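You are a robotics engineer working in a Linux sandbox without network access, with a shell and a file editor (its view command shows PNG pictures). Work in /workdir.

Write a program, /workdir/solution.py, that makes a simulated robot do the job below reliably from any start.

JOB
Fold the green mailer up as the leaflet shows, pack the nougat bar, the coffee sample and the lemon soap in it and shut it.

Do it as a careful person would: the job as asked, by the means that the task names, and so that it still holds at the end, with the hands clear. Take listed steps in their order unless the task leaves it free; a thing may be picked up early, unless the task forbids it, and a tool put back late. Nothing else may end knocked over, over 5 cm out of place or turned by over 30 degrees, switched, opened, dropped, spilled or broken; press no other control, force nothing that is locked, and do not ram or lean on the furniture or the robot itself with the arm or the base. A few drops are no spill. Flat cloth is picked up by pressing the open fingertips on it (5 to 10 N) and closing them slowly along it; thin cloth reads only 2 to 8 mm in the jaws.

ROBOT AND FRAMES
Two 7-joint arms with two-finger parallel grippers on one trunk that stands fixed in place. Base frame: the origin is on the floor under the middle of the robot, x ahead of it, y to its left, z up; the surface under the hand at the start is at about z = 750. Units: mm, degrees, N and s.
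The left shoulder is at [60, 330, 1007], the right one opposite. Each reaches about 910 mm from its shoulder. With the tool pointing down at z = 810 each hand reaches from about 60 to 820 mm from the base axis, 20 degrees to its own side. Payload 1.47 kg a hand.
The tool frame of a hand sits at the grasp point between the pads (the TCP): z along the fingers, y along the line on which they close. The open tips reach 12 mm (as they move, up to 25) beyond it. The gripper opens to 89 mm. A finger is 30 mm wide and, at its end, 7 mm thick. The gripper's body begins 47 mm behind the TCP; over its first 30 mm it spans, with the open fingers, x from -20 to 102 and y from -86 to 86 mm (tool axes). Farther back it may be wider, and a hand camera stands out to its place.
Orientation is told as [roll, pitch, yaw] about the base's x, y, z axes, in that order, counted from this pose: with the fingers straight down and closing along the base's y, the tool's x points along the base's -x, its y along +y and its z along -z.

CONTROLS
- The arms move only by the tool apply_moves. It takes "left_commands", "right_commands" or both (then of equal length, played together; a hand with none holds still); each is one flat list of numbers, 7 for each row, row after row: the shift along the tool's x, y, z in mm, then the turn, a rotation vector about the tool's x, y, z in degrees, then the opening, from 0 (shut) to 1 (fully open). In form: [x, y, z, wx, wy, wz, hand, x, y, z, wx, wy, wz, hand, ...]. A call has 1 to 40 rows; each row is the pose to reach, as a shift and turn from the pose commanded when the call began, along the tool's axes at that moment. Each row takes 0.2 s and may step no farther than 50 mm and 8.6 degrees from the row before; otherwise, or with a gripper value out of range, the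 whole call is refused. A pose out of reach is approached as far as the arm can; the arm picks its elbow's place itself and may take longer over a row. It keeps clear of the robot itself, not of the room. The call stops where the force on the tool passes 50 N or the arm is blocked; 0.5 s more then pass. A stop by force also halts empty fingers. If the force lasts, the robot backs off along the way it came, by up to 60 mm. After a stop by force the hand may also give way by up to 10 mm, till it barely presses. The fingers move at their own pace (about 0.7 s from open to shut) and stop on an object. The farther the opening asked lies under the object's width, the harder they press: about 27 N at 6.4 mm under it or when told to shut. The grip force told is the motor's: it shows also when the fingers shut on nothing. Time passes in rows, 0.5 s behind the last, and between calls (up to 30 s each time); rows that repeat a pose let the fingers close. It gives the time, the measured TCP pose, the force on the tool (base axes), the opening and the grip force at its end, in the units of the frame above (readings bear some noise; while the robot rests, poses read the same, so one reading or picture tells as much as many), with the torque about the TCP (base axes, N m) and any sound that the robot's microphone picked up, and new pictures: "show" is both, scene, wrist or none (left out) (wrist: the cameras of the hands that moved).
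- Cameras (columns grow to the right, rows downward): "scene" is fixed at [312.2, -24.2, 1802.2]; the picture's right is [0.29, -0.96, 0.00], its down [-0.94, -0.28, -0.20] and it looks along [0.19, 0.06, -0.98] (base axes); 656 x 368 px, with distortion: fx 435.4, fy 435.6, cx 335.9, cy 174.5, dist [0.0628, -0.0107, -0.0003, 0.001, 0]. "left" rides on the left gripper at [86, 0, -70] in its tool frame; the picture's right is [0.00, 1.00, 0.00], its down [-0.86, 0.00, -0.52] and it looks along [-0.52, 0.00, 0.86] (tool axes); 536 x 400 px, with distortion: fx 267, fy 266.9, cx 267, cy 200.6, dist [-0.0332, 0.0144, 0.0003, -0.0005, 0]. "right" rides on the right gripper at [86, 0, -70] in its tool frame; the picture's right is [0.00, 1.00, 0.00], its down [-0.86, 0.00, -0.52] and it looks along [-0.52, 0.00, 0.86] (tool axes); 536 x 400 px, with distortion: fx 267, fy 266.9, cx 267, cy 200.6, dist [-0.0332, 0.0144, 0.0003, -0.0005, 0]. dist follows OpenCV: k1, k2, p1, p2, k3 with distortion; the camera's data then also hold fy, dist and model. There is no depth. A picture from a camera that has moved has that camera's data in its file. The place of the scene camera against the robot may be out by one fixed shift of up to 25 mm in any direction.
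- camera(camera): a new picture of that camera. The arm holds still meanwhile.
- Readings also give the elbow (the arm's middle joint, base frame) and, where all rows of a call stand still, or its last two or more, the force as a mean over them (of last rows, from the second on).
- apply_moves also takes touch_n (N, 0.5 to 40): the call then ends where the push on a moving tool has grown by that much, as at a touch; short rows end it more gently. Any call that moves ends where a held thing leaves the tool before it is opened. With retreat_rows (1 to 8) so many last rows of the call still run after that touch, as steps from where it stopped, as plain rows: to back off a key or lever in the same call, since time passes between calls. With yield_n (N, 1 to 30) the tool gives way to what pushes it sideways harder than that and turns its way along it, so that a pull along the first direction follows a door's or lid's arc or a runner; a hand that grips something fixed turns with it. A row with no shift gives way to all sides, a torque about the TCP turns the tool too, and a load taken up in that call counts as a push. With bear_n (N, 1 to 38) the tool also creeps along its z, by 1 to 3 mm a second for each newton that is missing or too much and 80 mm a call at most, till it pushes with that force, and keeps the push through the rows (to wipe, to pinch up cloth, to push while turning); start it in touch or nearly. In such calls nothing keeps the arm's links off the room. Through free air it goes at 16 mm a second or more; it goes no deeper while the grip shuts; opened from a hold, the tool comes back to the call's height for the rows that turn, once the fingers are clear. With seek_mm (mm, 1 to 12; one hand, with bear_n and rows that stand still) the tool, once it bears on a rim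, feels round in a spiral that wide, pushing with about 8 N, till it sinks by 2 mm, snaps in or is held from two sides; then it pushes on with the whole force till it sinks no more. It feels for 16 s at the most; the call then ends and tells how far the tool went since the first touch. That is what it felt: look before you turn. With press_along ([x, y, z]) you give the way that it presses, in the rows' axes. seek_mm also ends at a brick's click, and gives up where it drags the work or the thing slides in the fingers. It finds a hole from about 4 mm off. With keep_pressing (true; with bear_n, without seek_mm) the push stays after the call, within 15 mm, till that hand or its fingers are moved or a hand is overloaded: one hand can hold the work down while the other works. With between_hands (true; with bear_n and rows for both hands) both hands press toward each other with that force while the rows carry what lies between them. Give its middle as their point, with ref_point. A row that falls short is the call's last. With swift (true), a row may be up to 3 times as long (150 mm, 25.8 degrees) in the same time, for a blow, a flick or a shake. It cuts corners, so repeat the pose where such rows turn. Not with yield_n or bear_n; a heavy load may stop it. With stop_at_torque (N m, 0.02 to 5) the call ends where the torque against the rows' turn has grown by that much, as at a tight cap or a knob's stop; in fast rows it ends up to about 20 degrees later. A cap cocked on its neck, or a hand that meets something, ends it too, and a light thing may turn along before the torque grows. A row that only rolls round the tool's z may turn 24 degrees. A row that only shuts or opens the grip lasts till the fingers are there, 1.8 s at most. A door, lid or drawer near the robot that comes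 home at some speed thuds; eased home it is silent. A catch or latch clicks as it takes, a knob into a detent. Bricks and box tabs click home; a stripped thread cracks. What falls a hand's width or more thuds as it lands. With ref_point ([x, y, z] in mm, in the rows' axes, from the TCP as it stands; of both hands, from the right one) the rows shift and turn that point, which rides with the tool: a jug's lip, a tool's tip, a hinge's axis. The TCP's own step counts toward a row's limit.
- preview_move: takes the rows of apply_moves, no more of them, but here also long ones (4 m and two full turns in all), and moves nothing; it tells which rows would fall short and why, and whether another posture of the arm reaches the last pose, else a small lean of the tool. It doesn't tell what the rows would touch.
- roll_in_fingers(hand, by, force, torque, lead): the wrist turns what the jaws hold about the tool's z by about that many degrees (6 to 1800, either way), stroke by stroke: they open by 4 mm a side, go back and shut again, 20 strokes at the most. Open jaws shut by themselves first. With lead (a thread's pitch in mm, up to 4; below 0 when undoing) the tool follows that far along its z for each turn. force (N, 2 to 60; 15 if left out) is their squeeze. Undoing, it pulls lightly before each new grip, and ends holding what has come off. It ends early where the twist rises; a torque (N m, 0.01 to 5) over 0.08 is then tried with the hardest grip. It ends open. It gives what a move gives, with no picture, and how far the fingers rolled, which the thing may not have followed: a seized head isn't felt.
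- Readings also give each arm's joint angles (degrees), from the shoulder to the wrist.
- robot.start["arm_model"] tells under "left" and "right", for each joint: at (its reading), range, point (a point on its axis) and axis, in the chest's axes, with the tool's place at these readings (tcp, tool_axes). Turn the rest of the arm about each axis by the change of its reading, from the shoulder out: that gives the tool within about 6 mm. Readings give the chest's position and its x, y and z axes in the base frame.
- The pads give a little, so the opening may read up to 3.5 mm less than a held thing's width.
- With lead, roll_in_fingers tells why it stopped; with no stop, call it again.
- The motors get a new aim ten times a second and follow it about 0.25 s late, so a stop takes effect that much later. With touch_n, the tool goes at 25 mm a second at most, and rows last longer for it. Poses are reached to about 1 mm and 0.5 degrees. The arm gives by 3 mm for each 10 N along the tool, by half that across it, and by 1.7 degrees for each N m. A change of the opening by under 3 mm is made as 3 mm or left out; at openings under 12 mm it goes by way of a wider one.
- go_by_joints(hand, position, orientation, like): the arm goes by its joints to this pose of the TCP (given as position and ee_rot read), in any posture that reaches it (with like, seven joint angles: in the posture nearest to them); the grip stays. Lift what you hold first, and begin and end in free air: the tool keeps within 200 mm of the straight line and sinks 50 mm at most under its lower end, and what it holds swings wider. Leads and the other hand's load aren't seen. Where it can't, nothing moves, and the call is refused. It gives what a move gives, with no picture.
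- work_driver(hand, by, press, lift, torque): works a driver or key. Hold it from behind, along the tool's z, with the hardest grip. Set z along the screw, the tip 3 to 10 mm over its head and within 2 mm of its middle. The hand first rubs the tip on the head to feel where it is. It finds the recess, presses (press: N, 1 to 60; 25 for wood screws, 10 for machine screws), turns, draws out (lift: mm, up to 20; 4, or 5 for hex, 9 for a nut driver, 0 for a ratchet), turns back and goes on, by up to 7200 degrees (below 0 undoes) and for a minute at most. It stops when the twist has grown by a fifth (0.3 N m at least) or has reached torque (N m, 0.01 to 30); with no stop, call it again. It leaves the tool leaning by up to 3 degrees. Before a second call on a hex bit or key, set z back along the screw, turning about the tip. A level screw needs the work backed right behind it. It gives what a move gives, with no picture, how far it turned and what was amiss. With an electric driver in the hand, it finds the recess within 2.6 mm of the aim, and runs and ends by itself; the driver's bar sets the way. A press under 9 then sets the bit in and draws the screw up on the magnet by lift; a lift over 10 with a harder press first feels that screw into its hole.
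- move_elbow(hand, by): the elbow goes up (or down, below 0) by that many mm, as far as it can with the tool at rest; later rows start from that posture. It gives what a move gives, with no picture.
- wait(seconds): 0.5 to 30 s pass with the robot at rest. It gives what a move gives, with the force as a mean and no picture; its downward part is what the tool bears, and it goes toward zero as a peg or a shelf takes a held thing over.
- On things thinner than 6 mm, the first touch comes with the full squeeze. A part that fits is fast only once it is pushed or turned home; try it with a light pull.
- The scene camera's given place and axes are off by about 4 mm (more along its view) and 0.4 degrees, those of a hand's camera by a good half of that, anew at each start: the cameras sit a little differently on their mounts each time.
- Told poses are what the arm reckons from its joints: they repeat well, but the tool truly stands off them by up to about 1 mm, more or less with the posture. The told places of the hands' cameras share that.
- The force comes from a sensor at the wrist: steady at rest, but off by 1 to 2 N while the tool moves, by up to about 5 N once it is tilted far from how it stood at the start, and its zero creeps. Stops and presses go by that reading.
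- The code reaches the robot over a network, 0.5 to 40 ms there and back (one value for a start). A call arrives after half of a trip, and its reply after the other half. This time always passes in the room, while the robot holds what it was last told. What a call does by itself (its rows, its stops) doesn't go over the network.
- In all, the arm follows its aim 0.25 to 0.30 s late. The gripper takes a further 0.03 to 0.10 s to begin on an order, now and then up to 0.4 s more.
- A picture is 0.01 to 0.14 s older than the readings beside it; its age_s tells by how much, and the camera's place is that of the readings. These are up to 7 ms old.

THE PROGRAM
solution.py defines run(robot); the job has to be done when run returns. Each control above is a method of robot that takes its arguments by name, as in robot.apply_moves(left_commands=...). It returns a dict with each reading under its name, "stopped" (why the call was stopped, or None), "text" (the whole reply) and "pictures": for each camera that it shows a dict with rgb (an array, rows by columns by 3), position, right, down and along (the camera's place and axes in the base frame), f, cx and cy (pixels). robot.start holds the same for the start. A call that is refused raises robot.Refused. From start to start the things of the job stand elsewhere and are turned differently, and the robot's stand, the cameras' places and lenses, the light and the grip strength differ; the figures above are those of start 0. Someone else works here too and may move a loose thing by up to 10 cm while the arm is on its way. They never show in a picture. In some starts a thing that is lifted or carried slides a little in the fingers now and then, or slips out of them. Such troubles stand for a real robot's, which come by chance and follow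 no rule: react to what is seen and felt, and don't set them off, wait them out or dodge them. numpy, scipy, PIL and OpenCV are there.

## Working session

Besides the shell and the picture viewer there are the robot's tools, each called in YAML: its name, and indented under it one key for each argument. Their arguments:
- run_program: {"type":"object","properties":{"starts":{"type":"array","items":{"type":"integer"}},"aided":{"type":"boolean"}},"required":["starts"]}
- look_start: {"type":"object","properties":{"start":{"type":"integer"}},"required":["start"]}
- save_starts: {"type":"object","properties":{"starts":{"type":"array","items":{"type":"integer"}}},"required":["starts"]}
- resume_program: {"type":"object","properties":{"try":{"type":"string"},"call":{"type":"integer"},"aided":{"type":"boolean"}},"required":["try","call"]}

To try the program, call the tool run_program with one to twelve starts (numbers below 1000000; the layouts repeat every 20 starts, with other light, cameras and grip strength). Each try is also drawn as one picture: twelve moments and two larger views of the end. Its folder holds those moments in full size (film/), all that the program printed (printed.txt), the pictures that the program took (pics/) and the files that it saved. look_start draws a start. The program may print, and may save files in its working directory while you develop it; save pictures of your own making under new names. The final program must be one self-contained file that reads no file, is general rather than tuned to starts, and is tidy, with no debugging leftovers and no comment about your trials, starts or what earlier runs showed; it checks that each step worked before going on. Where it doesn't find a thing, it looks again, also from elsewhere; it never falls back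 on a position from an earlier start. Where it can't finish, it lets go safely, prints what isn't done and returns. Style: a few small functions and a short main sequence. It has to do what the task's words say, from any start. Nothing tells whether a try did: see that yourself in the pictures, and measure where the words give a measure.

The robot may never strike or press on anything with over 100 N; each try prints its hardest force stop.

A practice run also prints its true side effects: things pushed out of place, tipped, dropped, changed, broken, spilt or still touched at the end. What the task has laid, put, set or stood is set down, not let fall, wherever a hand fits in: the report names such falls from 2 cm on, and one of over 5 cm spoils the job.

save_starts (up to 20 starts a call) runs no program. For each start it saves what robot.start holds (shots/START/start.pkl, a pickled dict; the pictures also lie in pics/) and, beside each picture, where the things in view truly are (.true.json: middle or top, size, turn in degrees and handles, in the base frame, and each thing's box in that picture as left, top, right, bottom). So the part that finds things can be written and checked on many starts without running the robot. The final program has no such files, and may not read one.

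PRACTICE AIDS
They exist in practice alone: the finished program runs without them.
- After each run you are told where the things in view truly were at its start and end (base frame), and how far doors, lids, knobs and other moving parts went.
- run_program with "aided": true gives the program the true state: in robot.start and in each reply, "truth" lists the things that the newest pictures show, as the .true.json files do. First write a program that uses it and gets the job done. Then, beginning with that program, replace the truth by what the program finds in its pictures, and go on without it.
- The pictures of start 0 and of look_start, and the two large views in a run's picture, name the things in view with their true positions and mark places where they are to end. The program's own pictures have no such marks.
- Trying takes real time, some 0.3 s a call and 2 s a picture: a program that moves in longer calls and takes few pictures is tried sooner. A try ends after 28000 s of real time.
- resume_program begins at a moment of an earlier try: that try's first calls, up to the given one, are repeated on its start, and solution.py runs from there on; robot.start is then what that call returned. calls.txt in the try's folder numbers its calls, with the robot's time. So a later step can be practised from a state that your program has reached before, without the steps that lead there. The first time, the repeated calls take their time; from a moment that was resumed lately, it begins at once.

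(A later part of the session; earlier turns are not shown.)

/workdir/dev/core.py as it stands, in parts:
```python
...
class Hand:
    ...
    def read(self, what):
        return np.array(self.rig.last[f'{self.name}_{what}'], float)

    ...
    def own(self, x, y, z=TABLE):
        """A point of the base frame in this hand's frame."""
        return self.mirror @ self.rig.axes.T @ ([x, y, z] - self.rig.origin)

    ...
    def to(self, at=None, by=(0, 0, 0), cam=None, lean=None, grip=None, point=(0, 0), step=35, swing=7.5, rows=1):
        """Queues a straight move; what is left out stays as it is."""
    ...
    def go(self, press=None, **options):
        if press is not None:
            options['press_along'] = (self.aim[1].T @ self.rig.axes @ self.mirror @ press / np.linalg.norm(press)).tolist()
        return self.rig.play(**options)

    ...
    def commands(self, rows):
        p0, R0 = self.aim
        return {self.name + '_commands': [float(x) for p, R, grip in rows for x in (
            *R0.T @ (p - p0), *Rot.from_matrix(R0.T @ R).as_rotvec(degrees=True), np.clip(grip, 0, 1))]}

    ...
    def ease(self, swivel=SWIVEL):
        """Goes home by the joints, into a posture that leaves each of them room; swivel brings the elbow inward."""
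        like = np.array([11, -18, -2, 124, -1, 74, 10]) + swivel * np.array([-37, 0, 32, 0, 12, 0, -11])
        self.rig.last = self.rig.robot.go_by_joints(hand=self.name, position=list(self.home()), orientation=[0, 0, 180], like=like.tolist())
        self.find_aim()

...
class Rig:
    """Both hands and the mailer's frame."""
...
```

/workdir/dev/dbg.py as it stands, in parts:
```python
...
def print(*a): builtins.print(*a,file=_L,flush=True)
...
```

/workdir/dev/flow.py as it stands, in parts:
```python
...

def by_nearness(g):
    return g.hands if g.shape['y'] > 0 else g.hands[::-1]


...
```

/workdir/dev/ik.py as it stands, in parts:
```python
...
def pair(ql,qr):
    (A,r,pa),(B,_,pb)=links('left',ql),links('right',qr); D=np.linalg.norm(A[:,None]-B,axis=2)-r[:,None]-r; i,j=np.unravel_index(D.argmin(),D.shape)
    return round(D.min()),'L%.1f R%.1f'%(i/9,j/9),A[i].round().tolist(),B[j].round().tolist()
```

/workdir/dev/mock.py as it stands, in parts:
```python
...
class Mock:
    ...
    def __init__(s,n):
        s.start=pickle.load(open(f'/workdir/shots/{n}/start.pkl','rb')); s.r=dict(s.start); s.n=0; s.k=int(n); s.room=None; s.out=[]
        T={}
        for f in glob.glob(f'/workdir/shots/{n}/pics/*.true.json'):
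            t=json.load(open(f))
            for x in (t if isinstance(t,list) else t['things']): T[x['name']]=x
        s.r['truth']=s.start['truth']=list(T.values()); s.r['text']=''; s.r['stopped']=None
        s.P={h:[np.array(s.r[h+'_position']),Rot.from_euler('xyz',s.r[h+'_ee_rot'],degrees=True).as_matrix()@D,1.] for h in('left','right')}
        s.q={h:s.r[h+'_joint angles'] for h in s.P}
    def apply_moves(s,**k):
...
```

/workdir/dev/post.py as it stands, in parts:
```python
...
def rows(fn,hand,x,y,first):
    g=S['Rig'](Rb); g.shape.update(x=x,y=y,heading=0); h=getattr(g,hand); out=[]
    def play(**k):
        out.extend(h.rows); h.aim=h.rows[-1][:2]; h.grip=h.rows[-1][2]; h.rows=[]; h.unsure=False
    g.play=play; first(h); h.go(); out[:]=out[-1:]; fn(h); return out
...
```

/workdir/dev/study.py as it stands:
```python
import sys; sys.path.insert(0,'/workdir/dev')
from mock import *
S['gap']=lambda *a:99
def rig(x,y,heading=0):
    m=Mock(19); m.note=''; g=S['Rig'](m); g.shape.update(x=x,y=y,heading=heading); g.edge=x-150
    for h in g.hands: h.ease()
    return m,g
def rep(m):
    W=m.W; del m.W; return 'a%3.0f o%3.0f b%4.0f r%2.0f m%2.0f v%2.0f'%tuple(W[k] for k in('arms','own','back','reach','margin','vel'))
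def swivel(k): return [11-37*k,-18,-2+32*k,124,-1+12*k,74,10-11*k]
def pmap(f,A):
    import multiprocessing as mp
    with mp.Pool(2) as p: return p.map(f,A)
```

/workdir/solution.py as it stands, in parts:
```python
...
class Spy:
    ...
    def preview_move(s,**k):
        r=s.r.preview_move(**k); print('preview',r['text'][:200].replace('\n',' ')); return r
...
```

```bash
cd /workdir; awk '/== 5/,/fold_side: the/' runs/072_start7/log.txt | cut -c1-200 | head -60; echo; awk '/== 4/,/== 5/' runs/072_start7/log.txt | cut -c1-200 | head -28
```

```text
== 5 fold_side 356.1 left
observe         359s |l 175.2 10.5 210.2 F 0.0 0.3 -0.5 |r 175.0 10.2 209.7 F 0.3 0.5 0.2 | 
SEE lr n445 r0.010 at 421 -25 -2.0 err -0.1 1.2 0.0 f=89(88) b=88(88) l=-26(-27)
hold            362s |r 29.5 -4.3 14.0 F -0.2 -0.5 0.3 | 
hold            364s |r 30.0 -3.5 8.3 F 0.1 0.1 0.9 | touch 
hold            366s |r 29.9 -2.7 7.2 F 5.0 -7.6 30.4 op38.0/6 | 
observe         367s |l 175.2 9.3 210.3 F -0.5 0.1 -0.5 | 
SEE l n176 r0.006 at 422 -25 -1.6 err 1.1 -0.4 0.4 f=91(88) b=89(88) l=-27(-27)
lift_edge       372s |l 239.0 1.5 5.7 F -0.1 -0.4 -0.3 | 
lift_edge       374s |l 239.2 1.4 0.2 F -0.1 0.0 -0.4 | touch 
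lift_edge       375s |l 235.2 1.1 0.2 F 2.4 0.9 -0.3 | 
lift_edge       376s |l 235.1 1.0 0.2 F 3.2 0.8 -0.5 | 
lift_edge       378s |l 234.1 1.7 7.9 F 2.5 0.4 -0.3 | liw=2 low=4 lwt=2 
lift_edge       380s |l 234.2 -2.1 6.4 F 7.2 0.8 0.4 | 
crease_side     382s |l 231.6 -2.2 9.0 F 9.2 -2.4 1.4 | liw=10 low=-0 lwt=10 
crease_side     386s |l 172.2 1.2 52.6 F 1.5 0.4 0.4 | liw=72 low=6 lwt=14 
crease_side     388s |l 245.3 -0.4 69.7 F -0.1 -0.2 -0.6 | liw=34 lwt=1 
observe         394s |l 174.9 10.4 209.9 F 0.0 0.5 -0.7 | 
SEE l n186 r0.006 at 424 -27 -1.6 err 0.5 -2.0 0.4 f=89(88) b=89(88) l=-28(-27) lt=-3(1) li=40(34)
rest            396s |l 297.7 7.6 289.9 F -0.2 -0.1 -0.5 | 
preview every row is in reach
close_side      408s |l 121.2 16.3 58.7 F 2.4 0.7 0.4 | lfe=68 liw=132 low=3 lwt=9 
close_side      416s |l 91.8 16.5 25.1 F 0.1 0.3 -0.5 | lfe=81 liw=80 low=1 
lock_side       418s |l 90.6 17.3 11.3 F 0.0 0.3 15.4 | lfe=82 lwt=1 
lock_side       421s |l 91.3 16.6 12.2 F 0.4 -0.5 6.7 op3.2/23 | lbe=90 lfe=91 
lock_side       423s |l 91.5 16.6 12.1 F -0.8 0.5 6.0 op3.2/23 | 
lock_side       426s |l 91.6 18.3 9.9 F -2.0 1.3 20.1 | fw=91 
lock_side       428s |l 91.7 18.4 9.5 F -0.9 -0.9 31.7 | 
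lock_side       435s |l 92.0 18.5 9.6 F -0.4 1.2 18.1 | lbe=88 
lock_side       443s |l 92.2 16.4 12.3 F 0.1 -0.2 5.9 op2.8/25 | lbe=90 BOX -3 0 1 y-0 t0 
lock_side       444s |l 92.2 16.4 12.3 F -0.9 -1.0 6.8 op2.8/25 | BOX -3 0 1 y-0 t0 
lock_side       447s |l 92.8 17.4 10.5 F -0.4 -2.0 21.1 | lbe=88 lfe=88 BOX -3 0 1 y-0 t0 
lock_side       449s |l 92.7 17.4 10.3 F 0.3 -3.8 31.1 | BOX -3 0 1 y-0 t0 
lock_side       452s |l 93.4 16.3 10.4 F -0.8 -0.8 16.7 | lbe=85 lfe=85 BOX -3 0 1 y-0 t0 
lock_side       460s |l 92.8 15.9 12.1 F -1.2 -1.2 8.4 op3.2/25 | lbe=90 lfe=90 BOX -3 0 1 y-0 t0 
lock_side       461s |l 92.8 15.9 12.1 F -1.2 -0.9 8.0 op3.2/25 | BOX -3 0 1 y-0 t0 
lock_side       464s |l 93.5 16.7 10.2 F -1.5 -2.6 27.7 | lfe=88 BOX -3 0 1 y-0 t0 
lock_side       466s |l 93.5 16.8 10.0 F -0.1 -3.8 31.8 | BOX -3 0 1 y-0 t0 
lock_side       469s |l 93.5 16.6 10.1 F -1.8 -2.6 17.1 | lbe=86 BOX -3 1 1 y-0 t0 
lock_side       481s |l 93.3 16.1 12.1 F -1.0 -3.2 6.3 op3.2/26 | lbe=90 lfe=90 BOX -3 1 1 y-0 t0 
lock_side       483s |l 93.3 16.0 12.1 F -2.5 -2.1 6.1 op3.2/25 | BOX -3 1 1 y-0 t0 
lock_side       486s |l 93.9 16.3 10.3 F -1.5 -3.4 27.6 | lbe=87 lfe=87 BOX -3 1 1 y-0 t0 
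lock_side       488s |l 93.9 16.4 10.2 F -1.3 -5.0 32.6 | BOX -3 1 1 y-0 t0 
lock_side       491s |l 94.3 16.3 10.1 F -1.7 -2.5 16.9 | lbe=85 BOX -3 1 1 y-0 t0 
lock_side       503s |l 93.6 16.3 12.2 F -2.6 1.3 7.3 op3.2/25 | lbe=89 lfe=89 BOX -3 1 1 y-0 t0 
lock_side       505s |l 93.6 16.3 12.2 F -3.0 0.2 5.1 op3.2/25 | BOX -3 1 1 y-0 t0 
lock_side       508s |l 94.1 16.5 10.1 F -1.6 -6.2 33.5 | BOX -3 2 1 y-0 t0 
lock_side       510s |l 94.2 16.6 10.0 F -1.7 -6.5 38.3 | BOX -3 2 1 y-0 t0 
lock_side       512s |l 94.3 16.4 10.1 F -2.5 -2.0 19.4 | lbe=86 BOX -3 2 1 y-0 t0 
lock_side       524s |l 93.8 16.2 12.3 F -1.5 -0.8 7.5 op3.2/25 | lbe=89 BOX -4 2 1 y-0 t0 
lock_side       526s |l 93.9 16.2 12.3 F -4.2 2.6 6.3 op3.2/25 | BOX -4 2 1 y-0 t0 
lock_side       534s |l 94.8 17.2 10.4 F -1.5 -3.8 32.7 | lbe=88 lfe=88 BOX -4 2 1 y-0 t0 
lock_side       535s |l 94.8 17.2 10.1 F -1.1 -4.8 37.7 | BOX -4 2 1 y-0 t0 
lock_side       538s |l 211.0 -14.1 164.0 F -0.1 -0.3 -0.2 | bw=90 lbe=84 lfe=81 l=-29 BOX -4 2 1 y-0 t0 
rest            540s |l 297.8 81.7 290.6 F 0.0 0.1 -0.1 | BOX -4 2 1 y-0 t0 
let_go          545s |r 28.4 -6.2 69.8 F 0.1 0.1 0.1 | BOX -3 1 1 y-0 t0 !!STOP:row 5 (right hand): the held thing left the tool; the commanded pose is now the measured one 
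let_go          547s |r 23.2 -0.5 130.3 F 0.2 0.1 0.5 | BOX -3 1 1 y-0 t0 
rest            549s |r 243.1 25.7 290.2 F 0.2 0.0 0.6 | BOX -3 1 1 y-0 t0 
observe         555s |l 174.7 9.8 209.9 F -0.5 0.1 -0.5 |r 175.3 10.3 210.3 F 0.2 0.6 0.1 | BOX -3 1 1 y-0 t0 
SEE lr n435 r0.018 at 426 -23 -1.7 err 0.9 0.5 0.3 f=92(91) b=90(90) l=-28(-29) lo=2(0) lt=16(0) li=68(80)

== 4 fold_side 248.7 right
observe         252s |l 175.0 10.1 210.0 F 0.2 0.1 -0.1 |r 175.2 10.8 210.4 F 0.3 0.2 0.5 | 
SEE rl n428 r0.006 at 419 -24 -1.8 err 1.0 0.5 0.2 f=86(86) b=78(77) l=-27(-27)
hold            255s |l 29.9 -3.9 13.6 F -0.1 0.2 -0.2 | 
hold            256s |l 30.3 -2.9 8.6 F -0.2 0.1 0.2 | touch 
hold            258s |l 30.1 -2.0 7.3 F 4.9 -7.7 30.2 op38.0/8 | 
observe         260s |r 175.7 9.9 210.6 F 0.3 0.4 0.3 | 
SEE r n164 r0.004 at 420 -24 -2.1 err 0.7 1.0 -0.1 f=85(86) b=78(77) l=-28(-27)
lift_edge       266s |r 241.4 1.7 6.3 F 0.3 0.6 0.2 | 
lift_edge       268s |r 240.8 0.9 0.2 F 0.3 0.2 0.3 | touch 
lift_edge       269s |r 236.5 1.5 -0.1 F 0.6 0.6 0.9 | 
lift_edge       270s |r 235.8 1.5 0.3 F 4.6 1.2 0.3 | 
lift_edge       272s |r 235.1 2.3 7.7 F 3.5 0.8 0.3 | riw=2 row=4 rwt=2 
lift_edge       274s |r 235.0 -2.1 6.5 F 7.9 1.7 1.1 | 
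crease_side     275s |r 232.1 -2.5 9.8 F 10.2 -1.7 2.0 | riw=11 row=-0 rwt=10 
crease_side     279s |r 173.1 1.8 52.0 F 2.7 0.5 0.7 | riw=72 row=6 rwt=14 
crease_side     282s |r 244.3 -0.5 70.1 F 0.4 0.5 0.1 | riw=34 rwt=1 
observe         288s |r 174.7 10.2 210.1 F 0.4 0.4 0.1 | 
SEE r n184 r0.004 at 421 -24 -2.0 err 0.8 1.4 0.0 f=86(86) b=78(77) l=-28(-27) rt=-1(1) ri=38(34)
rest            289s |r 245.5 28.0 290.5 F 0.3 0.5 0.3 | 
preview every row is in reach
close_side      301s |r 120.7 16.1 59.3 F 0.9 0.6 3.0 | fw=79 rbe=85 rfe=86 riw=56 row=76 rwt=7 
close_side      308s |r 82.5 16.4 30.9 F -9.7 0.6 12.7 op28.4/12 | bw=78 rbe=89 rfe=90 riw=117 row=90 rwt=35 
lock_side       310s |r 82.7 16.6 28.8 F -2.0 3.4 1.6 op28.4/5 | riw=114 rwt=40 !!STOP:row 3 (right hand): the held thing left the tool; the commanded pose is now the measured one 
lock_side       311s |r 82.9 16.9 23.2 F -2.1 1.1 0.8 op28.4/5 | bw=79 rwt=43 !!STOP:row 5 (right hand): the held thing left the tool; the commanded pose is now the measured one 
lock_side       313s |r 82.9 17.3 19.9 F -2.3 3.0 0.8 op28.0/4 | rwt=45 !!STOP:row 5 (right hand): the held thing left the tool; the commanded pose is now the measured one 
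lock_side       314s |r 83.5 17.1 19.5 F -2.7 3.2 1.3 | fw=80 rwt=46 !!STOP:row 5 (right hand): the held thing left the tool; the commanded pose is now the measured one 
lock_side       315s |r 83.6 16.9 19.2 F -3.2 3.0 1.9 | !!STOP:row 4 (right hand): the held thing left the tool; the commanded pose is now the measured one 
```

```bash
cd /workdir; for s in 7 1 11; do echo "## $s"; awk '/== 2/,/== 6/' runs/072_start$s/log.txt | grep -v "^rest\|^preview\|^lift_edge\|^lock_side\|^hold  " | grep "[a-z]=[0-9-]\|==" | sed 's/|l[^|]*|r[^|]*|/|/; s/!!STOP.*//' | cut -c1-170 | head -34; done
```

```text
## 7
== 2 fold_ears 151.3 right
SEE r n169 r0.015 at 416 -26 -2.8 err 1.2 -1.3 0.2 f=99(96) b=87(87) l=-26(-27)
fold_ear        168s |r 75.4 -21.0 19.0 F 1.3 -0.2 -0.1 op0.0/22 | fw=89 rfe=134 
fold_ear        170s |r 54.8 -32.3 21.8 F 0.9 0.0 -0.2 op0.0/23 | fw=85 rfe=159 
fold_ear        172s |r 165.7 -27.3 69.7 F 0.1 -0.6 0.2 op0.0/23 | rfe=82 
fold_ear        181s |r 63.6 26.7 23.0 F 1.6 2.2 7.7 op0.0/23 | bw=82 fw=87 rbe=140 rfe=110 
fold_ear        182s |r 54.6 37.3 21.3 F -0.2 0.6 0.2 op0.0/23 | fw=92 rbe=155 rfe=83 
fold_ear        185s |r 165.9 26.6 70.2 F 0.2 0.5 0.4 op0.0/22 | rbe=78 rfe=63 
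SEE r n185 r0.006 at 419 -26 -2.3 err 1.5 -0.3 -0.3 f=94(92) b=83(82) l=-28(-27) rfe=79(63) rbe=85(78)
== 3 fold_ears 197.8 left
SEE l n174 r0.008 at 419 -25 -1.6 err 0.9 0.4 0.4 f=95(92) b=82(82) l=-27(-27)
fold_ear        217s |l 74.2 -21.1 18.3 F 0.0 1.2 -0.1 op0.0/23 | fw=90 lfe=133 
fold_ear        218s |l 53.5 -32.6 21.3 F 0.2 0.9 0.1 op0.0/22 | fw=87 lfe=158 
fold_ear        222s |l 165.1 -27.2 69.9 F -0.3 0.3 0.0 op0.0/22 | fw=85 lfe=81 
fold_ear        231s |l 61.7 26.9 20.9 F 0.1 0.2 0.1 op0.0/23 | bw=78 lbe=144 
fold_ear        233s |l 53.7 37.4 20.9 F -0.4 -0.4 -0.2 op0.0/23 | bw=77 lbe=157 
fold_ear        236s |l 164.6 27.1 70.0 F -0.5 0.2 -0.3 op0.0/23 | lbe=84 lfe=62 
SEE l n163 r0.005 at 420 -25 -1.4 err 1.1 -1.4 0.6 f=86(86) b=78(77) l=-28(-27) lfe=82(62) lbe=80(84)
== 4 fold_side 248.7 right
SEE rl n428 r0.006 at 419 -24 -1.8 err 1.0 0.5 0.2 f=86(86) b=78(77) l=-27(-27)
SEE r n164 r0.004 at 420 -24 -2.1 err 0.7 1.0 -0.1 f=85(86) b=78(77) l=-28(-27)
crease_side     275s |r 232.1 -2.5 9.8 F 10.2 -1.7 2.0 | riw=11 row=-0 rwt=10 
crease_side     279s |r 173.1 1.8 52.0 F 2.7 0.5 0.7 | riw=72 row=6 rwt=14 
crease_side     282s |r 244.3 -0.5 70.1 F 0.4 0.5 0.1 | riw=34 rwt=1 
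SEE r n184 r0.004 at 421 -24 -2.0 err 0.8 1.4 0.0 f=86(86) b=78(77) l=-28(-27) rt=-1(1) ri=38(34)
close_side      301s |r 120.7 16.1 59.3 F 0.9 0.6 3.0 | fw=79 rbe=85 rfe=86 riw=56 row=76 rwt=7 
close_side      308s |r 82.5 16.4 30.9 F -9.7 0.6 12.7 op28.4/12 | bw=78 rbe=89 rfe=90 riw=117 row=90 rwt=35 
== 5 fold_side 356.1 left
SEE lr n445 r0.010 at 421 -25 -2.0 err -0.1 1.2 0.0 f=89(88) b=88(88) l=-26(-27)
SEE l n176 r0.006 at 422 -25 -1.6 err 1.1 -0.4 0.4 f=91(88) b=89(88) l=-27(-27)
crease_side     382s |l 231.6 -2.2 9.0 F 9.2 -2.4 1.4 | liw=10 low=-0 lwt=10 
crease_side     386s |l 172.2 1.2 52.6 F 1.5 0.4 0.4 | liw=72 low=6 lwt=14 
crease_side     388s |l 245.3 -0.4 69.7 F -0.1 -0.2 -0.6 | liw=34 lwt=1 
SEE l n186 r0.006 at 424 -27 -1.6 err 0.5 -2.0 0.4 f=89(88) b=89(88) l=-28(-27) lt=-3(1) li=40(34)
## 1
== 2 fold_ears 253.9 left
SEE l n169 r0.011 at 363 2 -3.0 err 2.7 0.3 -0.0 f=98(95) b=89(88) l=-27(-27)
fold_ear        270s |l 74.0 -21.0 18.8 F 0.9 0.8 0.0 op0.0/22 | fw=90 lfe=135 
fold_ear        271s |l 53.6 -31.3 21.7 F 0.9 1.0 0.5 op0.0/22 | fw=86 lfe=158 
fold_ear        274s |l 165.8 -27.0 70.7 F 0.3 0.1 -0.1 op0.0/21 | fw=84 lfe=81 
fold_ear        283s |l 61.5 26.8 21.5 F -0.1 -0.5 1.3 op0.0/21 | bw=82 fw=87 lbe=144 lfe=82 
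fold_ear        284s |l 54.2 37.6 21.7 F 0.0 -1.5 -0.1 op0.0/21 | lbe=158 lfe=81 
fold_ear        287s |l 165.5 27.0 70.5 F -0.1 -0.3 -0.2 op0.0/21 | lbe=81 lfe=63 
SEE l n166 r0.005 at 365 2 -3.4 err 1.8 -0.8 0.6 f=87(88) b=83(82) l=-29(-27) lfe=80(63) lbe=83(81)
== 3 fold_ears 298.9 right
SEE r n166 r0.011 at 363 1 -4.1 err 0.4 -1.2 -0.1 f=88(88) b=82(82) l=-27(-27)
fold_ear        318s |r 74.1 -21.3 18.6 F 1.3 0.7 -0.2 op0.0/23 | fw=89 rfe=133 
fold_ear        320s |r 53.7 -32.2 22.0 F 0.6 0.9 -0.2 op0.0/23 | fw=86 rfe=157 
fold_ear        323s |r 164.5 -27.4 70.2 F 0.4 0.2 -0.1 op0.0/22 | rfe=80 
fold_ear        332s |r 61.2 27.6 22.3 F 2.1 0.6 3.1 op0.0/23 | bw=78 fw=91 rbe=143 rfe=112 
fold_ear        333s |r 54.0 38.8 21.1 F 0.9 0.1 1.4 op0.0/22 | bw=76 fw=92 rbe=157 rfe=81 
fold_ear        336s |r 164.2 26.5 69.8 F 0.6 0.4 0.4 op0.0/22 | rbe=80 
SEE r n166 r0.007 at 365 1 -4.5 err 1.7 -1.0 -0.5 f=95(92) b=78(76) l=-28(-27) rfe=79(80) rbe=83(80)
== 4 fold_side 348.9 left
SEE lr n404 r0.005 at 364 2 -4.1 err 1.0 0.2 -0.1 f=94(92) b=77(76) l=-28(-27)
SEE l n144 r0.003 at 365 2 -3.8 err 1.9 0.1 0.2 f=95(92) b=76(76) l=-26(-27)
crease_side     376s |l 231.7 -1.9 10.4 F 11.7 -2.7 1.8 | liw=10 low=-0 lwt=10 
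crease_side     380s |l 173.2 1.2 51.9 F 2.0 -0.3 -0.1 | liw=72 low=6 lwt=14 
crease_side     384s |l 244.0 0.5 70.0 F -0.0 -0.4 -0.8 | liw=34 lwt=1 
observe         389s |l 174.2 11.1 209.7 F -0.0 -0.1 -0.8 | low=1 
SEE l n168 r0.005 at 366 2 -3.7 err 1.9 -1.4 0.3 f=91(90) b=75(76) l=-25(-27) lt=-3(1) li=40(34)
close_side      404s |l 120.1 16.3 59.9 F 0.7 -1.7 3.3 | fw=79 lbe=85 lfe=86 liw=54 low=76 lwt=7 
close_side      411s |l 81.5 16.6 33.2 F -9.9 -2.1 15.5 op30.4/16 | lbe=89 lfe=90 liw=117 low=90 lwt=32 
== 5 fold_side 459.4 right
SEE rl n423 r0.010 at 366 2 -4.2 err 0.2 -0.8 -0.2 f=89(88) b=87(88) l=-26(-27)
SEE r n170 r0.007 at 367 2 -4.7 err 1.4 -1.2 -0.7 f=91(88) b=89(88) l=-28(-28)
crease_side     486s |r 230.7 -0.7 8.9 F 10.1 -1.8 2.0 | riw=10 row=-0 rwt=10 
crease_side     490s |r 172.2 2.4 53.3 F 1.5 0.8 0.3 | riw=71 row=6 rwt=14 
crease_side     493s |r 244.9 -0.2 69.5 F -0.2 -0.1 -0.4 | riw=34 rwt=1 
## 11
== 2 fold_ears 178.6 left
SEE l n195 r0.011 at 505 131 2.2 err 0.9 1.2 0.2 f=99(96) b=88(87) l=-27(-27)
fold_ear        196s |l 75.5 -19.1 17.7 F 0.8 0.1 0.2 op0.0/21 | fw=90 lfe=134 low=0 
fold_ear        197s |l 54.9 -30.1 21.0 F 0.1 0.4 0.7 op0.0/21 | fw=86 lfe=158 
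fold_ear        200s |l 165.9 -25.4 70.4 F -0.2 0.1 1.2 op0.0/21 | lfe=81 
fold_ear        209s |l 63.2 29.4 21.2 F -1.1 -1.0 1.8 op0.0/21 | bw=82 lbe=143 
fold_ear        210s |l 55.1 39.0 20.4 F -1.7 -1.5 1.4 op0.0/20 | lbe=157 
fold_ear        212s |l 166.1 28.5 70.2 F -1.1 -0.3 1.1 op0.0/21 | lbe=80 lfe=63 
SEE l n191 r0.005 at 508 131 1.2 err 0.5 0.0 0.2 f=88(85) b=83(82) l=-29(-28) lfe=79(63) lbe=84(80)
== 3 fold_ears 225.6 right
SEE r n169 r0.010 at 507 128 0.7 err 0.7 -1.6 -0.3 f=88(85) b=82(82) l=-28(-28)
fold_ear        245s |r 74.5 -19.3 19.3 F -0.4 0.7 0.5 op0.0/21 | fw=90 rfe=131 
fold_ear        246s |r 54.0 -30.9 22.2 F -0.1 0.7 0.7 op0.0/22 | fw=87 rfe=155 
fold_ear        249s |r 165.4 -27.0 71.4 F -0.6 0.0 0.4 op0.0/21 | fw=86 rfe=79 
fold_ear        258s |r 62.7 28.2 23.0 F -0.6 -0.9 0.3 op0.0/22 | bw=78 rbe=142 
fold_ear        259s |r 54.1 38.5 22.5 F -0.2 -0.6 0.5 op0.0/21 | bw=77 rbe=156 
fold_ear        262s |r 165.1 27.3 71.2 F -0.3 -0.2 0.4 op0.0/22 | rbe=80 rfe=73 
SEE r n176 r0.010 at 509 130 0.3 err 1.8 0.1 -0.7 f=85(86) b=79(77) l=-29(-28) rfe=78(73) rbe=83(80)
== 4 fold_side 273.8 left
SEE lr n420 r0.003 at 507 129 1.0 err -0.1 -0.5 0.0 f=88(86) b=78(77) l=-29(-28)
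SEE l n173 r0.005 at 510 132 0.9 err 0.6 0.3 -0.1 f=89(86) b=78(77) l=-28(-28)
crease_side     301s |l 230.9 -1.9 9.8 F 8.2 -2.5 1.8 | liw=10 low=1 lwt=10 
crease_side     305s |l 171.7 1.0 51.3 F 2.0 0.3 1.3 | liw=63 low=6 lwt=23 
crease_side     308s |l 245.3 -0.9 69.2 F 0.2 0.2 0.5 | liw=29 lwt=9 
SEE l n185 r0.006 at 511 131 0.9 err -0.2 -0.7 -0.1 f=87(86) b=78(77) l=-29(-28) lt=2(9) li=38(29)
close_side      327s |l 126.0 15.3 59.2 F -1.2 -2.4 4.2 | fw=78 lbe=84 lfe=84 liw=46 low=70 lwt=17 
close_side      333s |l 83.3 15.5 31.4 F -10.4 -5.5 13.2 op28.5/11 | lbe=89 lfe=89 liw=116 low=90 lwt=36 
== 5 fold_side 377.5 right
SEE rl n428 r0.008 at 510 131 1.0 err -0.2 -0.5 -0.0 f=91(88) b=88(88) l=-28(-28)
SEE r n184 r0.008 at 511 132 0.5 err 0.2 -0.4 -0.5 f=91(88) b=89(88) l=-28(-28)
crease_side     404s |r 231.3 -1.5 8.6 F 7.7 -1.2 1.9 | riw=8 rwt=8 
crease_side     409s |r 171.6 0.3 53.1 F 2.0 -0.4 1.6 | riw=67 row=6 rwt=19 
crease_side     412s |r 245.1 -0.8 69.7 F 0.2 0.2 0.3 | riw=31 rwt=7 
SEE r n178 r0.007 at 514 134 0.6 err 1.0 0.9 -0.4 f=90(88) b=89(88) l=-29(-28) rt=2(7) ri=39(31)
```

```bash
cd /workdir; awk '/== 1 /,/raise_walls: the/' runs/072_start1/log.txt | sed 's/!!STOP:row/!!/; s/the commanded.*//' | cut -c1-190 | head -50; awk '/== 9 /,/== 10/' runs/072_start11/log.txt | sed 's/!!STOP:row/!!/; s/the commanded.*//' | grep -v ^rest| cut -c1-190 | head -50
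```

```text
== 1 raise_walls 28.5
edge 204.0 goal [354.         -1.1426453   0.       ]
views_around    31s |l 170.0 30.7 270.3 F -0.1 -0.2 -0.2 |r 170.2 29.5 269.9 F 0.0 0.1 -0.5 | 
SEE lr n624 r0.001 at 402 1 -0.4 err 1.5 1.1 -0.4
drag            36s |l 99.6 0.4 2.8 F 1.8 -2.5 8.8 op0.0/22 |r 99.7 0.2 2.6 F 1.9 -2.7 8.1 op0.0/22 | BOX 2 -18 1 y0 t0 
drag            41s |l 99.6 3.9 2.9 F 2.4 3.4 11.0 op0.0/22 |r 99.4 4.6 2.6 F 2.0 4.2 8.0 op0.0/22 | BOX 0 12 1 y-0 t0 
drag            43s |l 150.3 0.0 199.9 F 0.1 0.1 -0.1 op0.0/22 |r 150.2 -0.5 199.2 F -0.1 -0.1 -0.1 op0.0/23 | BOX 0 10 1 y-0 t0 
views_around    44s |l 170.0 30.6 270.3 F 0.2 0.1 0.4 |r 170.6 30.1 269.8 F -0.5 0.1 0.0 | BOX 1 -7 1 y0 t0 
SEE lr n617 r0.001 at 348 -2 -0.4 err 1.2 0.2 -0.4
drag            49s |l 99.5 0.8 2.8 F 1.8 -2.1 9.7 op0.0/22 |r 99.6 0.5 2.7 F 3.5 -3.4 11.5 op0.0/22 | 
drag            51s |l 98.1 -5.7 2.9 F 0.4 0.3 0.7 op0.0/22 |r 100.1 -6.1 2.7 F -0.1 0.0 0.1 op0.0/22 | BOX 2 -7 1 y-0 t0 !! 7 (left hand): the force on the tool passed its limit at 50 N (th
drag            53s |l 149.6 0.5 199.7 F 0.2 0.1 0.1 op0.0/23 |r 149.6 -1.0 200.1 F -0.1 0.0 -0.5 op0.0/22 | BOX 2 -7 2 y-0 t0 
views_around    54s |l 170.6 30.9 270.2 F -0.3 -0.1 -0.2 |r 169.3 29.0 270.3 F -0.3 -0.1 -0.1 | BOX 2 -5 2 y0 t0 
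SEE lr n621 r0.002 at 351 -2 -0.2 err 1.8 1.2 -0.2
rest            57s |l 272.4 89.9 289.7 F 0.0 0.6 -0.1 |r 268.1 89.8 290.3 F -0.5 -0.2 -0.2 | 
raise_walls     63s |l 130.3 -60.1 149.5 F 0.1 -0.0 0.0 |r 99.7 59.5 149.4 F -0.2 -0.1 -0.3 | 
hold            65s |r -1.1 90.9 12.7 F -0.7 -0.0 -0.4 | 
hold            67s |r -0.6 91.4 6.1 F -0.8 0.2 0.1 | touch 
hold            68s |r -1.5 92.3 5.4 F 2.9 -5.6 19.6 | 
lift_edge       71s |l 49.0 -141.4 5.4 F -0.3 -0.1 0.0 | 
lift_edge       72s |l 48.9 -141.3 0.1 F 0.7 -0.6 2.9 | touch 
lift_edge       73s |l 48.4 -136.8 0.1 F -0.3 -0.1 0.1 | 
lift_edge       74s |l 49.2 -134.5 0.1 F 0.6 -3.4 1.4 | 
lift_edge       76s |l 50.2 -133.1 7.5 F 0.5 -3.6 -0.9 | bw=4 BOX -1 1 5 y0 t4 
lift_edge       78s |l 46.0 -132.5 6.9 F -0.2 -5.4 -0.4 | bw=0 BOX -2 2 2 y0 t0 
scoop           81s |l 45.9 -128.8 14.2 F -0.5 -8.2 -0.1 | bw=5 BOX -2 4 7 y0 t5 
scoop           84s |l 48.1 -121.5 10.8 F 0.4 -9.9 0.6 | fw=2 BOX -3 4 8 y-1 t6 
crease_back     89s |l 50.6 34.5 143.0 F -1.2 -2.9 0.1 | bw=0 fw=8 BOX -5 14 2 y-3 t0 
crease_back     92s |l 54.1 -110.7 12.1 F -1.2 -1.8 0.4 | BOX -5 13 2 y-2 t0 
let_go          94s |r -0.4 93.3 62.3 F -0.6 -0.0 -0.4 | BOX -5 7 2 y-2 t0 !! 4 (right hand): the held thing left the tool; 
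let_go          95s |r -1.0 100.2 70.4 F -0.5 -0.0 -0.4 | BOX -5 7 2 y-2 t0 
crease_back     98s |r 40.1 27.7 16.7 F -0.2 0.1 -0.4 | BOX -5 7 2 y-2 t0 
crease_back     99s |r 40.0 27.0 2.8 F 0.4 -1.6 4.7 | BOX -5 7 1 y-2 t0 
crease_back     101s |r 38.2 27.4 2.0 F 4.3 -7.9 30.1 op66.4/12 | BOX -5 7 1 y-2 t0 
raise_front     108s |l 52.7 -21.6 46.7 F -0.8 -2.5 0.5 | BOX -6 10 1 y-3 t0 
flatten         109s |l 52.8 -12.0 27.2 F -1.0 -2.8 0.2 | BOX -6 10 1 y-3 t0 
flatten         111s |l 52.1 -11.5 13.9 F 4.2 -6.7 23.1 op35.6/4 | BOX -6 10 1 y-3 t0 
observe         112s |r 53.7 31.9 57.5 F 0.1 -0.2 -0.8 | BOX -6 10 1 y-3 t0 !! 5 (right hand): the held thing left the tool; 
observe         116s |r 174.8 10.4 209.4 F -0.3 0.1 -0.2 | BOX -6 11 1 y-3 t0 
SEE r n217 r0.001 at 362 2 -3.2 err 0.0 -1.5 -0.2 f=150(7) b=3(0) l=-3(-0)
raise_walls: the lid has not come off the table
== 9 pack 677.7 nougat bar
ITEM nougat bar left 85 630 492 114 632 489 767 -69 0
ITEM nougat bar left 31 384 669 72 632 489 767 -69 0
sight           692s |l 492.2 200.2 138.8 F 0.6 0.1 0.5 | 
ITEM nougat bar left 90 630 492 114 632 489 767 -69 0
sight           694s |l 491.9 200.2 139.4 F 0.4 0.0 0.6 | 
pick            695s |l 491.6 200.6 35.1 F 0.7 -0.2 1.1 | 
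pick            698s |l 491.4 200.4 7.0 F 0.4 -0.5 1.1 | touch 
pick            700s |l 491.3 200.4 9.3 F 0.4 -0.1 0.4 op31.4/8 | 
pack            703s |l 491.3 200.6 149.4 F 0.5 0.1 -0.3 | 
pack: the nougat bar is not in the tray
clear_hands     705s |r 267.4 3.1 277.7 F -0.4 0.1 0.5 | 
clear_hands     708s |l 491.4 201.1 150.2 F 0.3 0.0 0.6 | 
ITEM nougat bar left 85 630 492 114 632 489 767 -66 0
ITEM nougat bar left 31 384 669 72 632 489 767 -66 0
sight           722s |l 493.5 199.1 140.0 F 0.8 -0.1 0.6 | 
ITEM nougat bar left 91 630 492 114 632 489 767 -66 0
sight           723s |l 493.2 199.0 140.1 F 0.7 -0.2 0.7 | 
pick            725s |l 493.3 199.6 35.2 F 0.6 0.1 0.9 | 
pick            727s |l 493.5 199.4 7.0 F 0.6 0.2 0.6 | touch 
pick            730s |l 493.7 199.4 9.7 F 0.6 -0.3 0.6 op31.4/8 | 
pack            733s |l 492.7 199.2 148.9 F 0.3 0.2 -0.1 | 
pack: the nougat bar is not in the tray
clear_hands     734s |r 267.6 3.1 278.4 F -0.5 0.5 0.2 | 
clear_hands     738s |l 493.0 199.7 150.0 F 0.6 0.0 0.5 | 
ITEM nougat bar left 85 630 492 114 632 489 767 -66 0
ITEM nougat bar left 31 384 669 72 632 489 767 -66 0
sight           753s |l 492.6 200.0 140.7 F 0.3 -0.1 0.4 | 
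ITEM nougat bar left 91 630 492 114 632 489 767 -66 0
sight           754s |l 492.5 200.0 141.1 F 0.6 0.1 0.3 | 
pick            756s |l 492.6 200.6 35.9 F 0.3 -0.4 0.7 | 
pick            759s |l 492.6 200.6 7.0 F 0.7 -0.1 1.2 | touch 
pick            761s |l 492.8 200.6 9.3 F 0.5 -0.2 0.7 op31.1/9 | 
carry           767s |l -0.5 -0.5 23.0 F 0.4 -0.4 -0.2 op31.1/8 | 
carry           770s |l -0.5 -0.1 4.9 F 0.2 0.2 0.3 op31.1/8 | touch 
pack            773s |l 0.1 0.1 149.2 F 0.5 0.0 0.4 | 
packed          776s |l 0.7 -19.6 150.0 F 0.2 -0.1 0.7 | 
ITEM nougat bar left 73 438 -6 96 435 -6 762 -90 0
== 10 pack 776.1 coffee sample
```

```bash
cd /workdir; for d in runs/072_start{7,1,11} runs/068* runs/069*; do echo "# $d"; grep -B2 -A2 -m3 "^scoop" $d/log.txt | sed 's/!!STOP:row/!!/; s/the commanded.*//' | cut -c1-120 | tail -6; done; grep -B2 -A2 "^scoop" runs/072_start1/log.txt | tail -6 | cut -c1-120
```

```text
# runs/072_start7
lift_edge       66s |l 47.9 -130.7 8.1 F 0.6 -2.4 -0.5 | bw=4 BOX -2 4 6 y-0 t4 
lift_edge       68s |l 43.5 -130.4 6.6 F 0.6 -5.1 -0.5 | BOX -2 4 5 y-0 t4 
scoop           70s |l 44.1 -121.9 15.9 F 0.6 -5.1 -0.1 | bw=8 fw=2 BOX -2 6 10 y-0 t8 
scoop           73s |l 46.7 -112.2 12.2 F -0.1 -0.2 -0.9 | BOX -2 6 11 y-0 t9 
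crease_back     78s |l 49.7 33.0 141.1 F -0.2 -1.3 -0.7 | bw=80 fw=4 l=2 BOX -3 56 62 y-0 t82 
crease_back     81s |l 54.0 -110.6 13.3 F -0.5 0.3 -0.3 | bw=33 fw=1 BOX -3 15 35 y-0 t34 
# runs/072_start1
--
lift_edge       166s |l 47.4 -131.7 7.4 F 1.1 -2.5 -1.2 | bw=2 fw=11 BOX -1 2 4 y0 t2 
lift_edge       168s |l 42.8 -130.7 7.0 F 0.0 -4.3 -0.8 | BOX -1 2 4 y0 t2 
scoop           170s |l 43.8 -120.7 15.5 F -1.3 -2.1 -1.1 | bw=6 fw=14 BOX -1 3 8 y0 t6 
scoop           173s |l 45.7 -112.2 12.7 F -0.9 -3.1 -0.8 | BOX -1 3 8 y0 t6 
crease_back     178s |l 51.1 34.3 140.3 F -0.7 -3.7 -0.3 | bw=78 l=2 BOX -2 53 62 y0 t81 
# runs/072_start11
lift_edge       92s |r 48.0 -130.1 6.7 F 0.8 -2.7 0.2 | bw=4 BOX 2 5 5 y1 t4 
lift_edge       94s |r 43.7 -130.2 5.9 F 0.8 -5.9 0.5 | BOX 2 5 6 y1 t4 
scoop           96s |r 44.2 -122.0 14.8 F 0.9 -5.1 0.5 | bw=8 fw=2 BOX 2 6 10 y1 t8 
scoop           100s |r 46.2 -112.0 11.3 F 0.3 -0.7 -0.2 | BOX 2 6 11 y1 t9 
crease_back     105s |r 50.1 33.3 140.5 F -0.2 -1.5 -0.2 | bw=81 fw=4 l=2 BOX 1 57 61 y1 t82 
crease_back     108s |r 54.4 -110.8 12.3 F -0.1 -0.5 0.5 | bw=33 fw=1 BOX 2 16 35 y1 t34 
# runs/068_start19
# runs/069_start19
lift_edge       166s |l 47.4 -131.7 7.4 F 1.1 -2.5 -1.2 | bw=2 fw=11 BOX -1 2 4 y0 t2 
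lift_edge       168s |l 42.8 -130.7 7.0 F 0.0 -4.3 -0.8 | BOX -1 2 4 y0 t2 
scoop           170s |l 43.8 -120.7 15.5 F -1.3 -2.1 -1.1 | bw=6 fw=14 BOX -1 3 8 y0 t6 
scoop           173s |l 45.7 -112.2 12.7 F -0.9 -3.1 -0.8 | BOX -1 3 8 y0 t6 
crease_back     178s |l 51.1 34.3 140.3 F -0.7 -3.7 -0.3 | bw=78 l=2 BOX -2 53 62 y0 t81 
crease_back     181s |l 54.6 -110.8 12.7 F -1.0 -2.6 -0.7 | bw=32 fw=11 BOX -2 13 34 y0 t33 
```

View /workdir/runs/072_start13/film/08_83s.png

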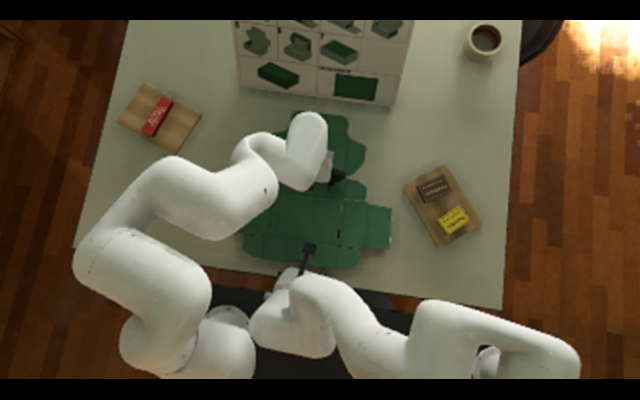

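```bash
cd /workdir; cat > dev/t14.py <<'E'
from study import *
def f(a):
    x,y,hd=a
    m,g=rig(x,y,hd); near,far=S['by_nearness'](g); o=''
    far.to((130,-60,150),cam=90); near.to((100,60,150),cam=90).go()
    S['hold'](near,0,106,90,(0,12),1,20,S['NOSE'],high=90); rep(m)
    d,roll=S['lift_edge'](far,(45,-114),90); o+=rep(m)+' | '
    far.to(by=15*S['UP']+4*d,lean=list(roll-25*d[:2]),point=S['SECOND']).go(); o+=str(ik.pair(m.q['left'],m.q['right']))
    far.to(by=5*S['UP']+2*d,cam=90,lean=list(-45*d[:2]),point=S['SECOND']).go(); o+=str(ik.pair(m.q['left'],m.q['right']))
    return f'{a} {roll.round()} {o} {np.round(m.q[far.name])}'
for o in pmap(f,[(354,174,0),(356,179,0),(354,174,15),(354,-2,0),(354,2,0),(492,128,0),(408,126,0)]): print(o)
E
cd dev; python3 t14.py
```

```text
(354, 174, 0) [-13.   0.] a109 o144 b  66 r 0 m53 v 6 | (72, 'L0.6 R5.9', [60.0, 330.0, 907.0], [145.0, 166.0, 913.0])(94, 'L0.4 R5.9', [60.0, 330.0, 874.0], [104.0, 128.0, 879.0]) [ 64.  28.  26. 124. -74.  61. 144.]
(356, 179, 0) [-13.   0.] a107 o144 b  74 r 0 m54 v 6 | (68, 'L0.6 R5.9', [60.0, 330.0, 907.0], [147.0, 171.0, 913.0])(90, 'L0.4 R5.9', [60.0, 330.0, 874.0], [106.0, 133.0, 879.0]) [ 64.  29.  25. 123. -74.  60. 144.]
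(354, 174, 15) [-13.   0.] a123 o137 b  69 r 0 m50 v 5 | (124, 'L0.6 R5.9', [60.0, 330.0, 907.0], [154.0, 112.0, 913.0])(160, 'L0.4 R5.9', [60.0, 330.0, 874.0], [124.0, 65.0, 879.0]) [ 59.  19.  23. 138. -90.  47. 144.]
(354, -2, 0) [-13.   0.] a145 o 77 b -96 r 0 m22 v 8 | (220, 'L6.9 R6.9', [166.0, 17.0, 869.0], [469.0, -2.0, 860.0])(249, 'L6.9 R6.9', [139.0, 44.0, 844.0], [469.0, -2.0, 860.0]) [ 24.   8.  60. 157. -80.  52. 155.]
(354, 2, 0) [-13.   0.] a145 o 77 b -96 r 0 m22 v 8 | (220, 'L6.9 R6.9', [469.0, 2.0, 860.0], [166.0, -17.0, 869.0])(249, 'L6.9 R6.9', [469.0, 2.0, 860.0], [139.0, -44.0, 844.0]) [ 24.   8.  61. 157. -80.  52. 155.]
(492, 128, 0) [-13.   0.] a106 o162 b 118 r 0 m61 v 3 | (172, 'L2.9 R4.9', [292.0, 291.0, 1189.0], [254.0, 69.0, 1021.0])(195, 'L0.4 R5.9', [60.0, 330.0, 874.0], [242.0, 82.0, 879.0]) [ 56.  24.  12. 129. -85.  45. 140.]
(408, 126, 0) [-13.   0.] a116 o141 b  52 r 0 m50 v 5 | (141, 'L0.6 R5.9', [60.0, 330.0, 907.0], [199.0, 118.0, 913.0])(156, 'L0.4 R5.9', [60.0, 330.0, 874.0], [158.0, 80.0, 879.0]) [ 57.  22.  23. 133. -80.  53. 145.]
```

```bash
cd /workdir; cat > dev/e18.py <<'E'
import pickle
def run(robot):
    g=Rig(robot); g.shape.update(x=0.,y=0.,heading=0.); out=[]
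    for h in g.hands: h.ease()
    g.left.to(list(g.left.own(500,450,1100))).go()
    h=g.right
    for lean in (0,25,45):
        for z in (15,80,160):
            for x in (200,230,260,300):
                h.rows=[]; h.to((45,330,150),cam=90,lean=(0,0),grip=.5,step=200,swing=40).to((45,x,z),lean=(0,-lean),step=200,swing=30)
                n=len(h.rows); h.to((-340,x,z),step=13)
                t=robot.preview_move(**h.commands(h.rows[:40]))['text']
                m=re.search(r'row (\d+)[^\n;]*',t); k=int(m.group(1)) if m else 40
                out.append((lean,z,x,h.rows[:k],h.read('joint angles'),t)); print(lean,z,x,'y',round(45-385*(k-n)/30)*-1,t[:110].replace('\n',' '))
    pickle.dump(out,open('prev.pkl','wb'))
E
cat dev/core.py dev/see.py dev/e18.py > solution.py
```

```text
(no output)
```

run_program:
  starts: [13]
  aided: true

```text
start 13: the program ran to its end; ended at 10 s after 39 calls; force stops 0; side effects: none; picture: runs/073_start13/film.png
truly, at the start (base frame, mm): green mailer middle [397.0, 216.0, 751.0], turned -66.0 degrees; nougat bar middle [567.0, 599.0, 767.0], turned 162.0 degrees; green mailer inside top [400.0, 217.0, 753.0], turned -66.0 degrees; coffee sample middle [479.0, -133.0, 767.0], turned 122.0 degrees; lemon soap middle [405.0, -188.0, 767.0], turned 131.0 degrees; green mailer left back ear middle [429.0, 357.0, 751.0], turned to 0.0 degrees (shut 90.0, open 0.0); green mailer left lid wing middle [515.0, 382.0, 751.0], turned to 0.0 degrees (shut 90.0, open 0.0); green mailer left inner wall middle [321.0, 386.0, 751.0], turned to 0.0 degrees (shut 90.0, open 0.0); green mailer left wall top middle [334.0, 357.0, 751.0], turned to 0.0 degrees (shut 90.0, open 0.0); green mailer left outer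 wall middle [347.0, 328.0, 751.0], turned to -0.0 degrees (shut 90.0, open 0.0); left sample board middle [567.0, 599.0, 754.0], turned 159.0 degrees; green mailer back wall middle [477.0, 252.0, 751.0], turned to -0.0 degrees (shut 90.0, open 0.0); green mailer right inner wall middle [473.0, 45.0, 751.0], turned to 0.0 degrees (shut 90.0, open 0.0); green mailer lid middle [556.0, 287.0, 751.0], turned to -0.0 degrees (shut 90.0, open 0.0); green mailer right wall top middle [460.0, 74.0, 751.0], turned to 0.0 degrees (shut 90.0, open 0.0); green mailer left front ear middle [270.0, 286.0, 751.0], turned to -0.0 degrees (shut 90.0, open 0.0)
truly, at the end (base frame, mm): green mailer middle [397.0, 216.0, 751.0], turned -66.0 degrees; nougat bar middle [567.0, 599.0, 767.0], turned 162.0 degrees; green mailer inside top [400.0, 217.0, 753.0], turned -66.0 degrees; coffee sample middle [479.0, -133.0, 767.0], turned 122.0 degrees; lemon soap middle [405.0, -188.0, 767.0], turned 131.0 degrees; right sample board middle [443.0, -160.0, 754.0], turned 126.0 degrees; green mailer left lid wing middle [515.0, 382.0, 751.0], turned to 0.0 degrees (shut 90.0, open 0.0); green mailer left back ear middle [429.0, 357.0, 751.0], turned to 0.0 degrees (shut 90.0, open 0.0); left sample board middle [567.0, 599.0, 754.0], turned 159.0 degrees; green mailer lid middle [556.0, 287.0, 751.0], turned to -0.0 degrees (shut 90.0, open 0.0); green mailer tuck flap middle [632.0, 321.0, 751.0], turned to -0.0 degrees (shut 90.0, open 0.0); green mailer left inner wall middle [321.0, 386.0, 751.0], turned to 0.0 degrees (shut 90.0, open 0.0); green mailer left wall top middle [334.0, 357.0, 751.0], turned to 0.0 degrees (shut 90.0, open 0.0); green mailer left outer wall middle [347.0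, 328.0, 751.0], turned to -0.0 degrees (shut 90.0, open 0.0); green mailer back wall middle [477.0, 252.0, 751.0], turned to -0.0 degrees (shut 90.0, open 0.0); green mailer right inner wall middle [473.0, 45.0, 751.0], turned to 0.0 degrees (shut 90.0, open 0.0)
truly, parts that move: green mailer left back ear turns from 90 (shut) to 0 (open) degrees: 0 at the start, 0 to 0 on the way, 0 at the end; green mailer left lid wing turns from 90 (shut) to 0 (open) degrees: 0 at the start, 0 to 0 on the way, 0 at the end; green mailer left inner wall turns from 90 (shut) to 0 (open) degrees: 0 at the start, 0 to 0 on the way, 0 at the end; green mailer left wall top turns from 90 (shut) to 0 (open) degrees: 0 at the start, 0 to 0 on the way, 0 at the end; green mailer left outer wall turns from 90 (shut) to 0 (open) degrees: -0 at the start, -0 to -0 on the way, -0 at the end; green mailer back wall turns from 90 (shut) to 0 (open) degrees: -0 at the start, -0 to -0 on the way, -0 at the end; green mailer right inner wall turns from 90 (shut) to 0 (open) degrees: 0 at the start, 0 to 0 on the way, 0 at the end; green mailer lid turns from 90 (shut) to 0 (open) degrees: -0 at the start, -0 to -0 on the way, -0 at the end
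ll short: row 21, 22, 23, 24, 25, 26, 27, 28, 29, 30, 31, 32, 33 (row 21: the arm would mee
25 15 300 y 430 every row is in reach
25 80 200 y 160 right hand would fall short: row 19, 20, 21, 22, 23, 24, 25, 26, 27, 28, 29, 30, 31, 32, 33 (row 19: the arm w
25 80 230 y 173 right hand would fall short: row 20, 21, 22, 23, 24, 25, 26, 27, 28, 29, 30, 31, 32, 33 (row 20: the arm would
25 80 260 y 186 right hand would fall short: row 21, 22, 23, 24, 25, 26, 27, 28, 29, 30, 31, 32, 33 (row 21: the arm would mee
25 80 300 y 430 every row is in reach
25 160 200 y 160 right hand would fall short: row 19, 20, 21, 22, 23, 24, 25, 26, 27, 28, 29, 30, 31, 32, 33 (row 19: the arm w
25 160 230 y 186 right hand would fall short: row 21, 22, 23, 24, 25, 26, 27, 28, 29, 30, 31, 32, 33 (row 21: the arm would mee
25 160 260 y 212 right hand would fall short: row 23, 24, 25, 26, 27, 28, 29, 30, 31, 32, 33 (row 23: the arm would meet the ot
25 160 300 y 430 every row is in reach
45 15 200 y 199 right hand would fall short: row 23, 24, 25, 26, 27, 28, 29, 30, 31, 32, 33, 34 (row 23: the arm would meet th
45 15 230 y 186 right hand would fall short: row 22, 23, 24, 25, 26, 27, 28, 29, 30, 31, 32, 33, 34 (row 22: the arm would mee
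45 15 260 y 173 right hand would fall short: row 21, 22, 23, 24, 25, 26, 27, 28, 29, 30, 31, 32, 33, 34 (row 21: the arm would
45 15 300 y 173 right hand would fall short: row 21, 22, 23, 24, 25, 26, 27, 28, 29, 30, 31, 32, 33, 34 (row 21: the arm would
45 80 200 y 160 right hand would fall short: row 20, 21, 22, 23, 24, 25, 26, 27, 28, 29, 30, 31, 32, 33, 34 (row 20: the arm w
45 80 230 y 160 right hand would fall short: row 20, 21, 22, 23, 24, 25, 26, 27, 28, 29, 30, 31, 32, 33, 34 (row 20: the arm w
45 80 260 y 160 right hand would fall short: row 20, 21, 22, 23, 24, 25, 26, 27, 28, 29, 30, 31, 32, 33, 34 (row 20: the arm w
45 80 300 y 160 right hand would fall short: row 20, 21, 22, 23, 24, 25, 26, 27, 28, 29, 30, 31, 32, 33, 34 (row 20: the arm w
45 160 200 y 148 right hand would fall short: row 19, 20, 21, 22, 23, 24, 25, 26, 27, 28, 29, 30, 31, 32, 33, 34 (row 19: the a
45 160 230 y 148 right hand would fall short: row 19, 20, 21, 22, 23, 24, 25, 26, 27, 28, 29, 30, 31, 32, 33, 34 (row 19: the a
45 160 260 y 160 right hand would fall short: row 20, 21, 22, 23, 24, 25, 26, 27, 28, 29, 30, 31, 32, 33, 34 (row 20: the arm w
45 160 300 y 173 right hand would fall short: row 21, 22, 23, 24, 25, 26, 27, 28, 29, 30, 31, 32, 33, 34 (row 21: the arm would
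```

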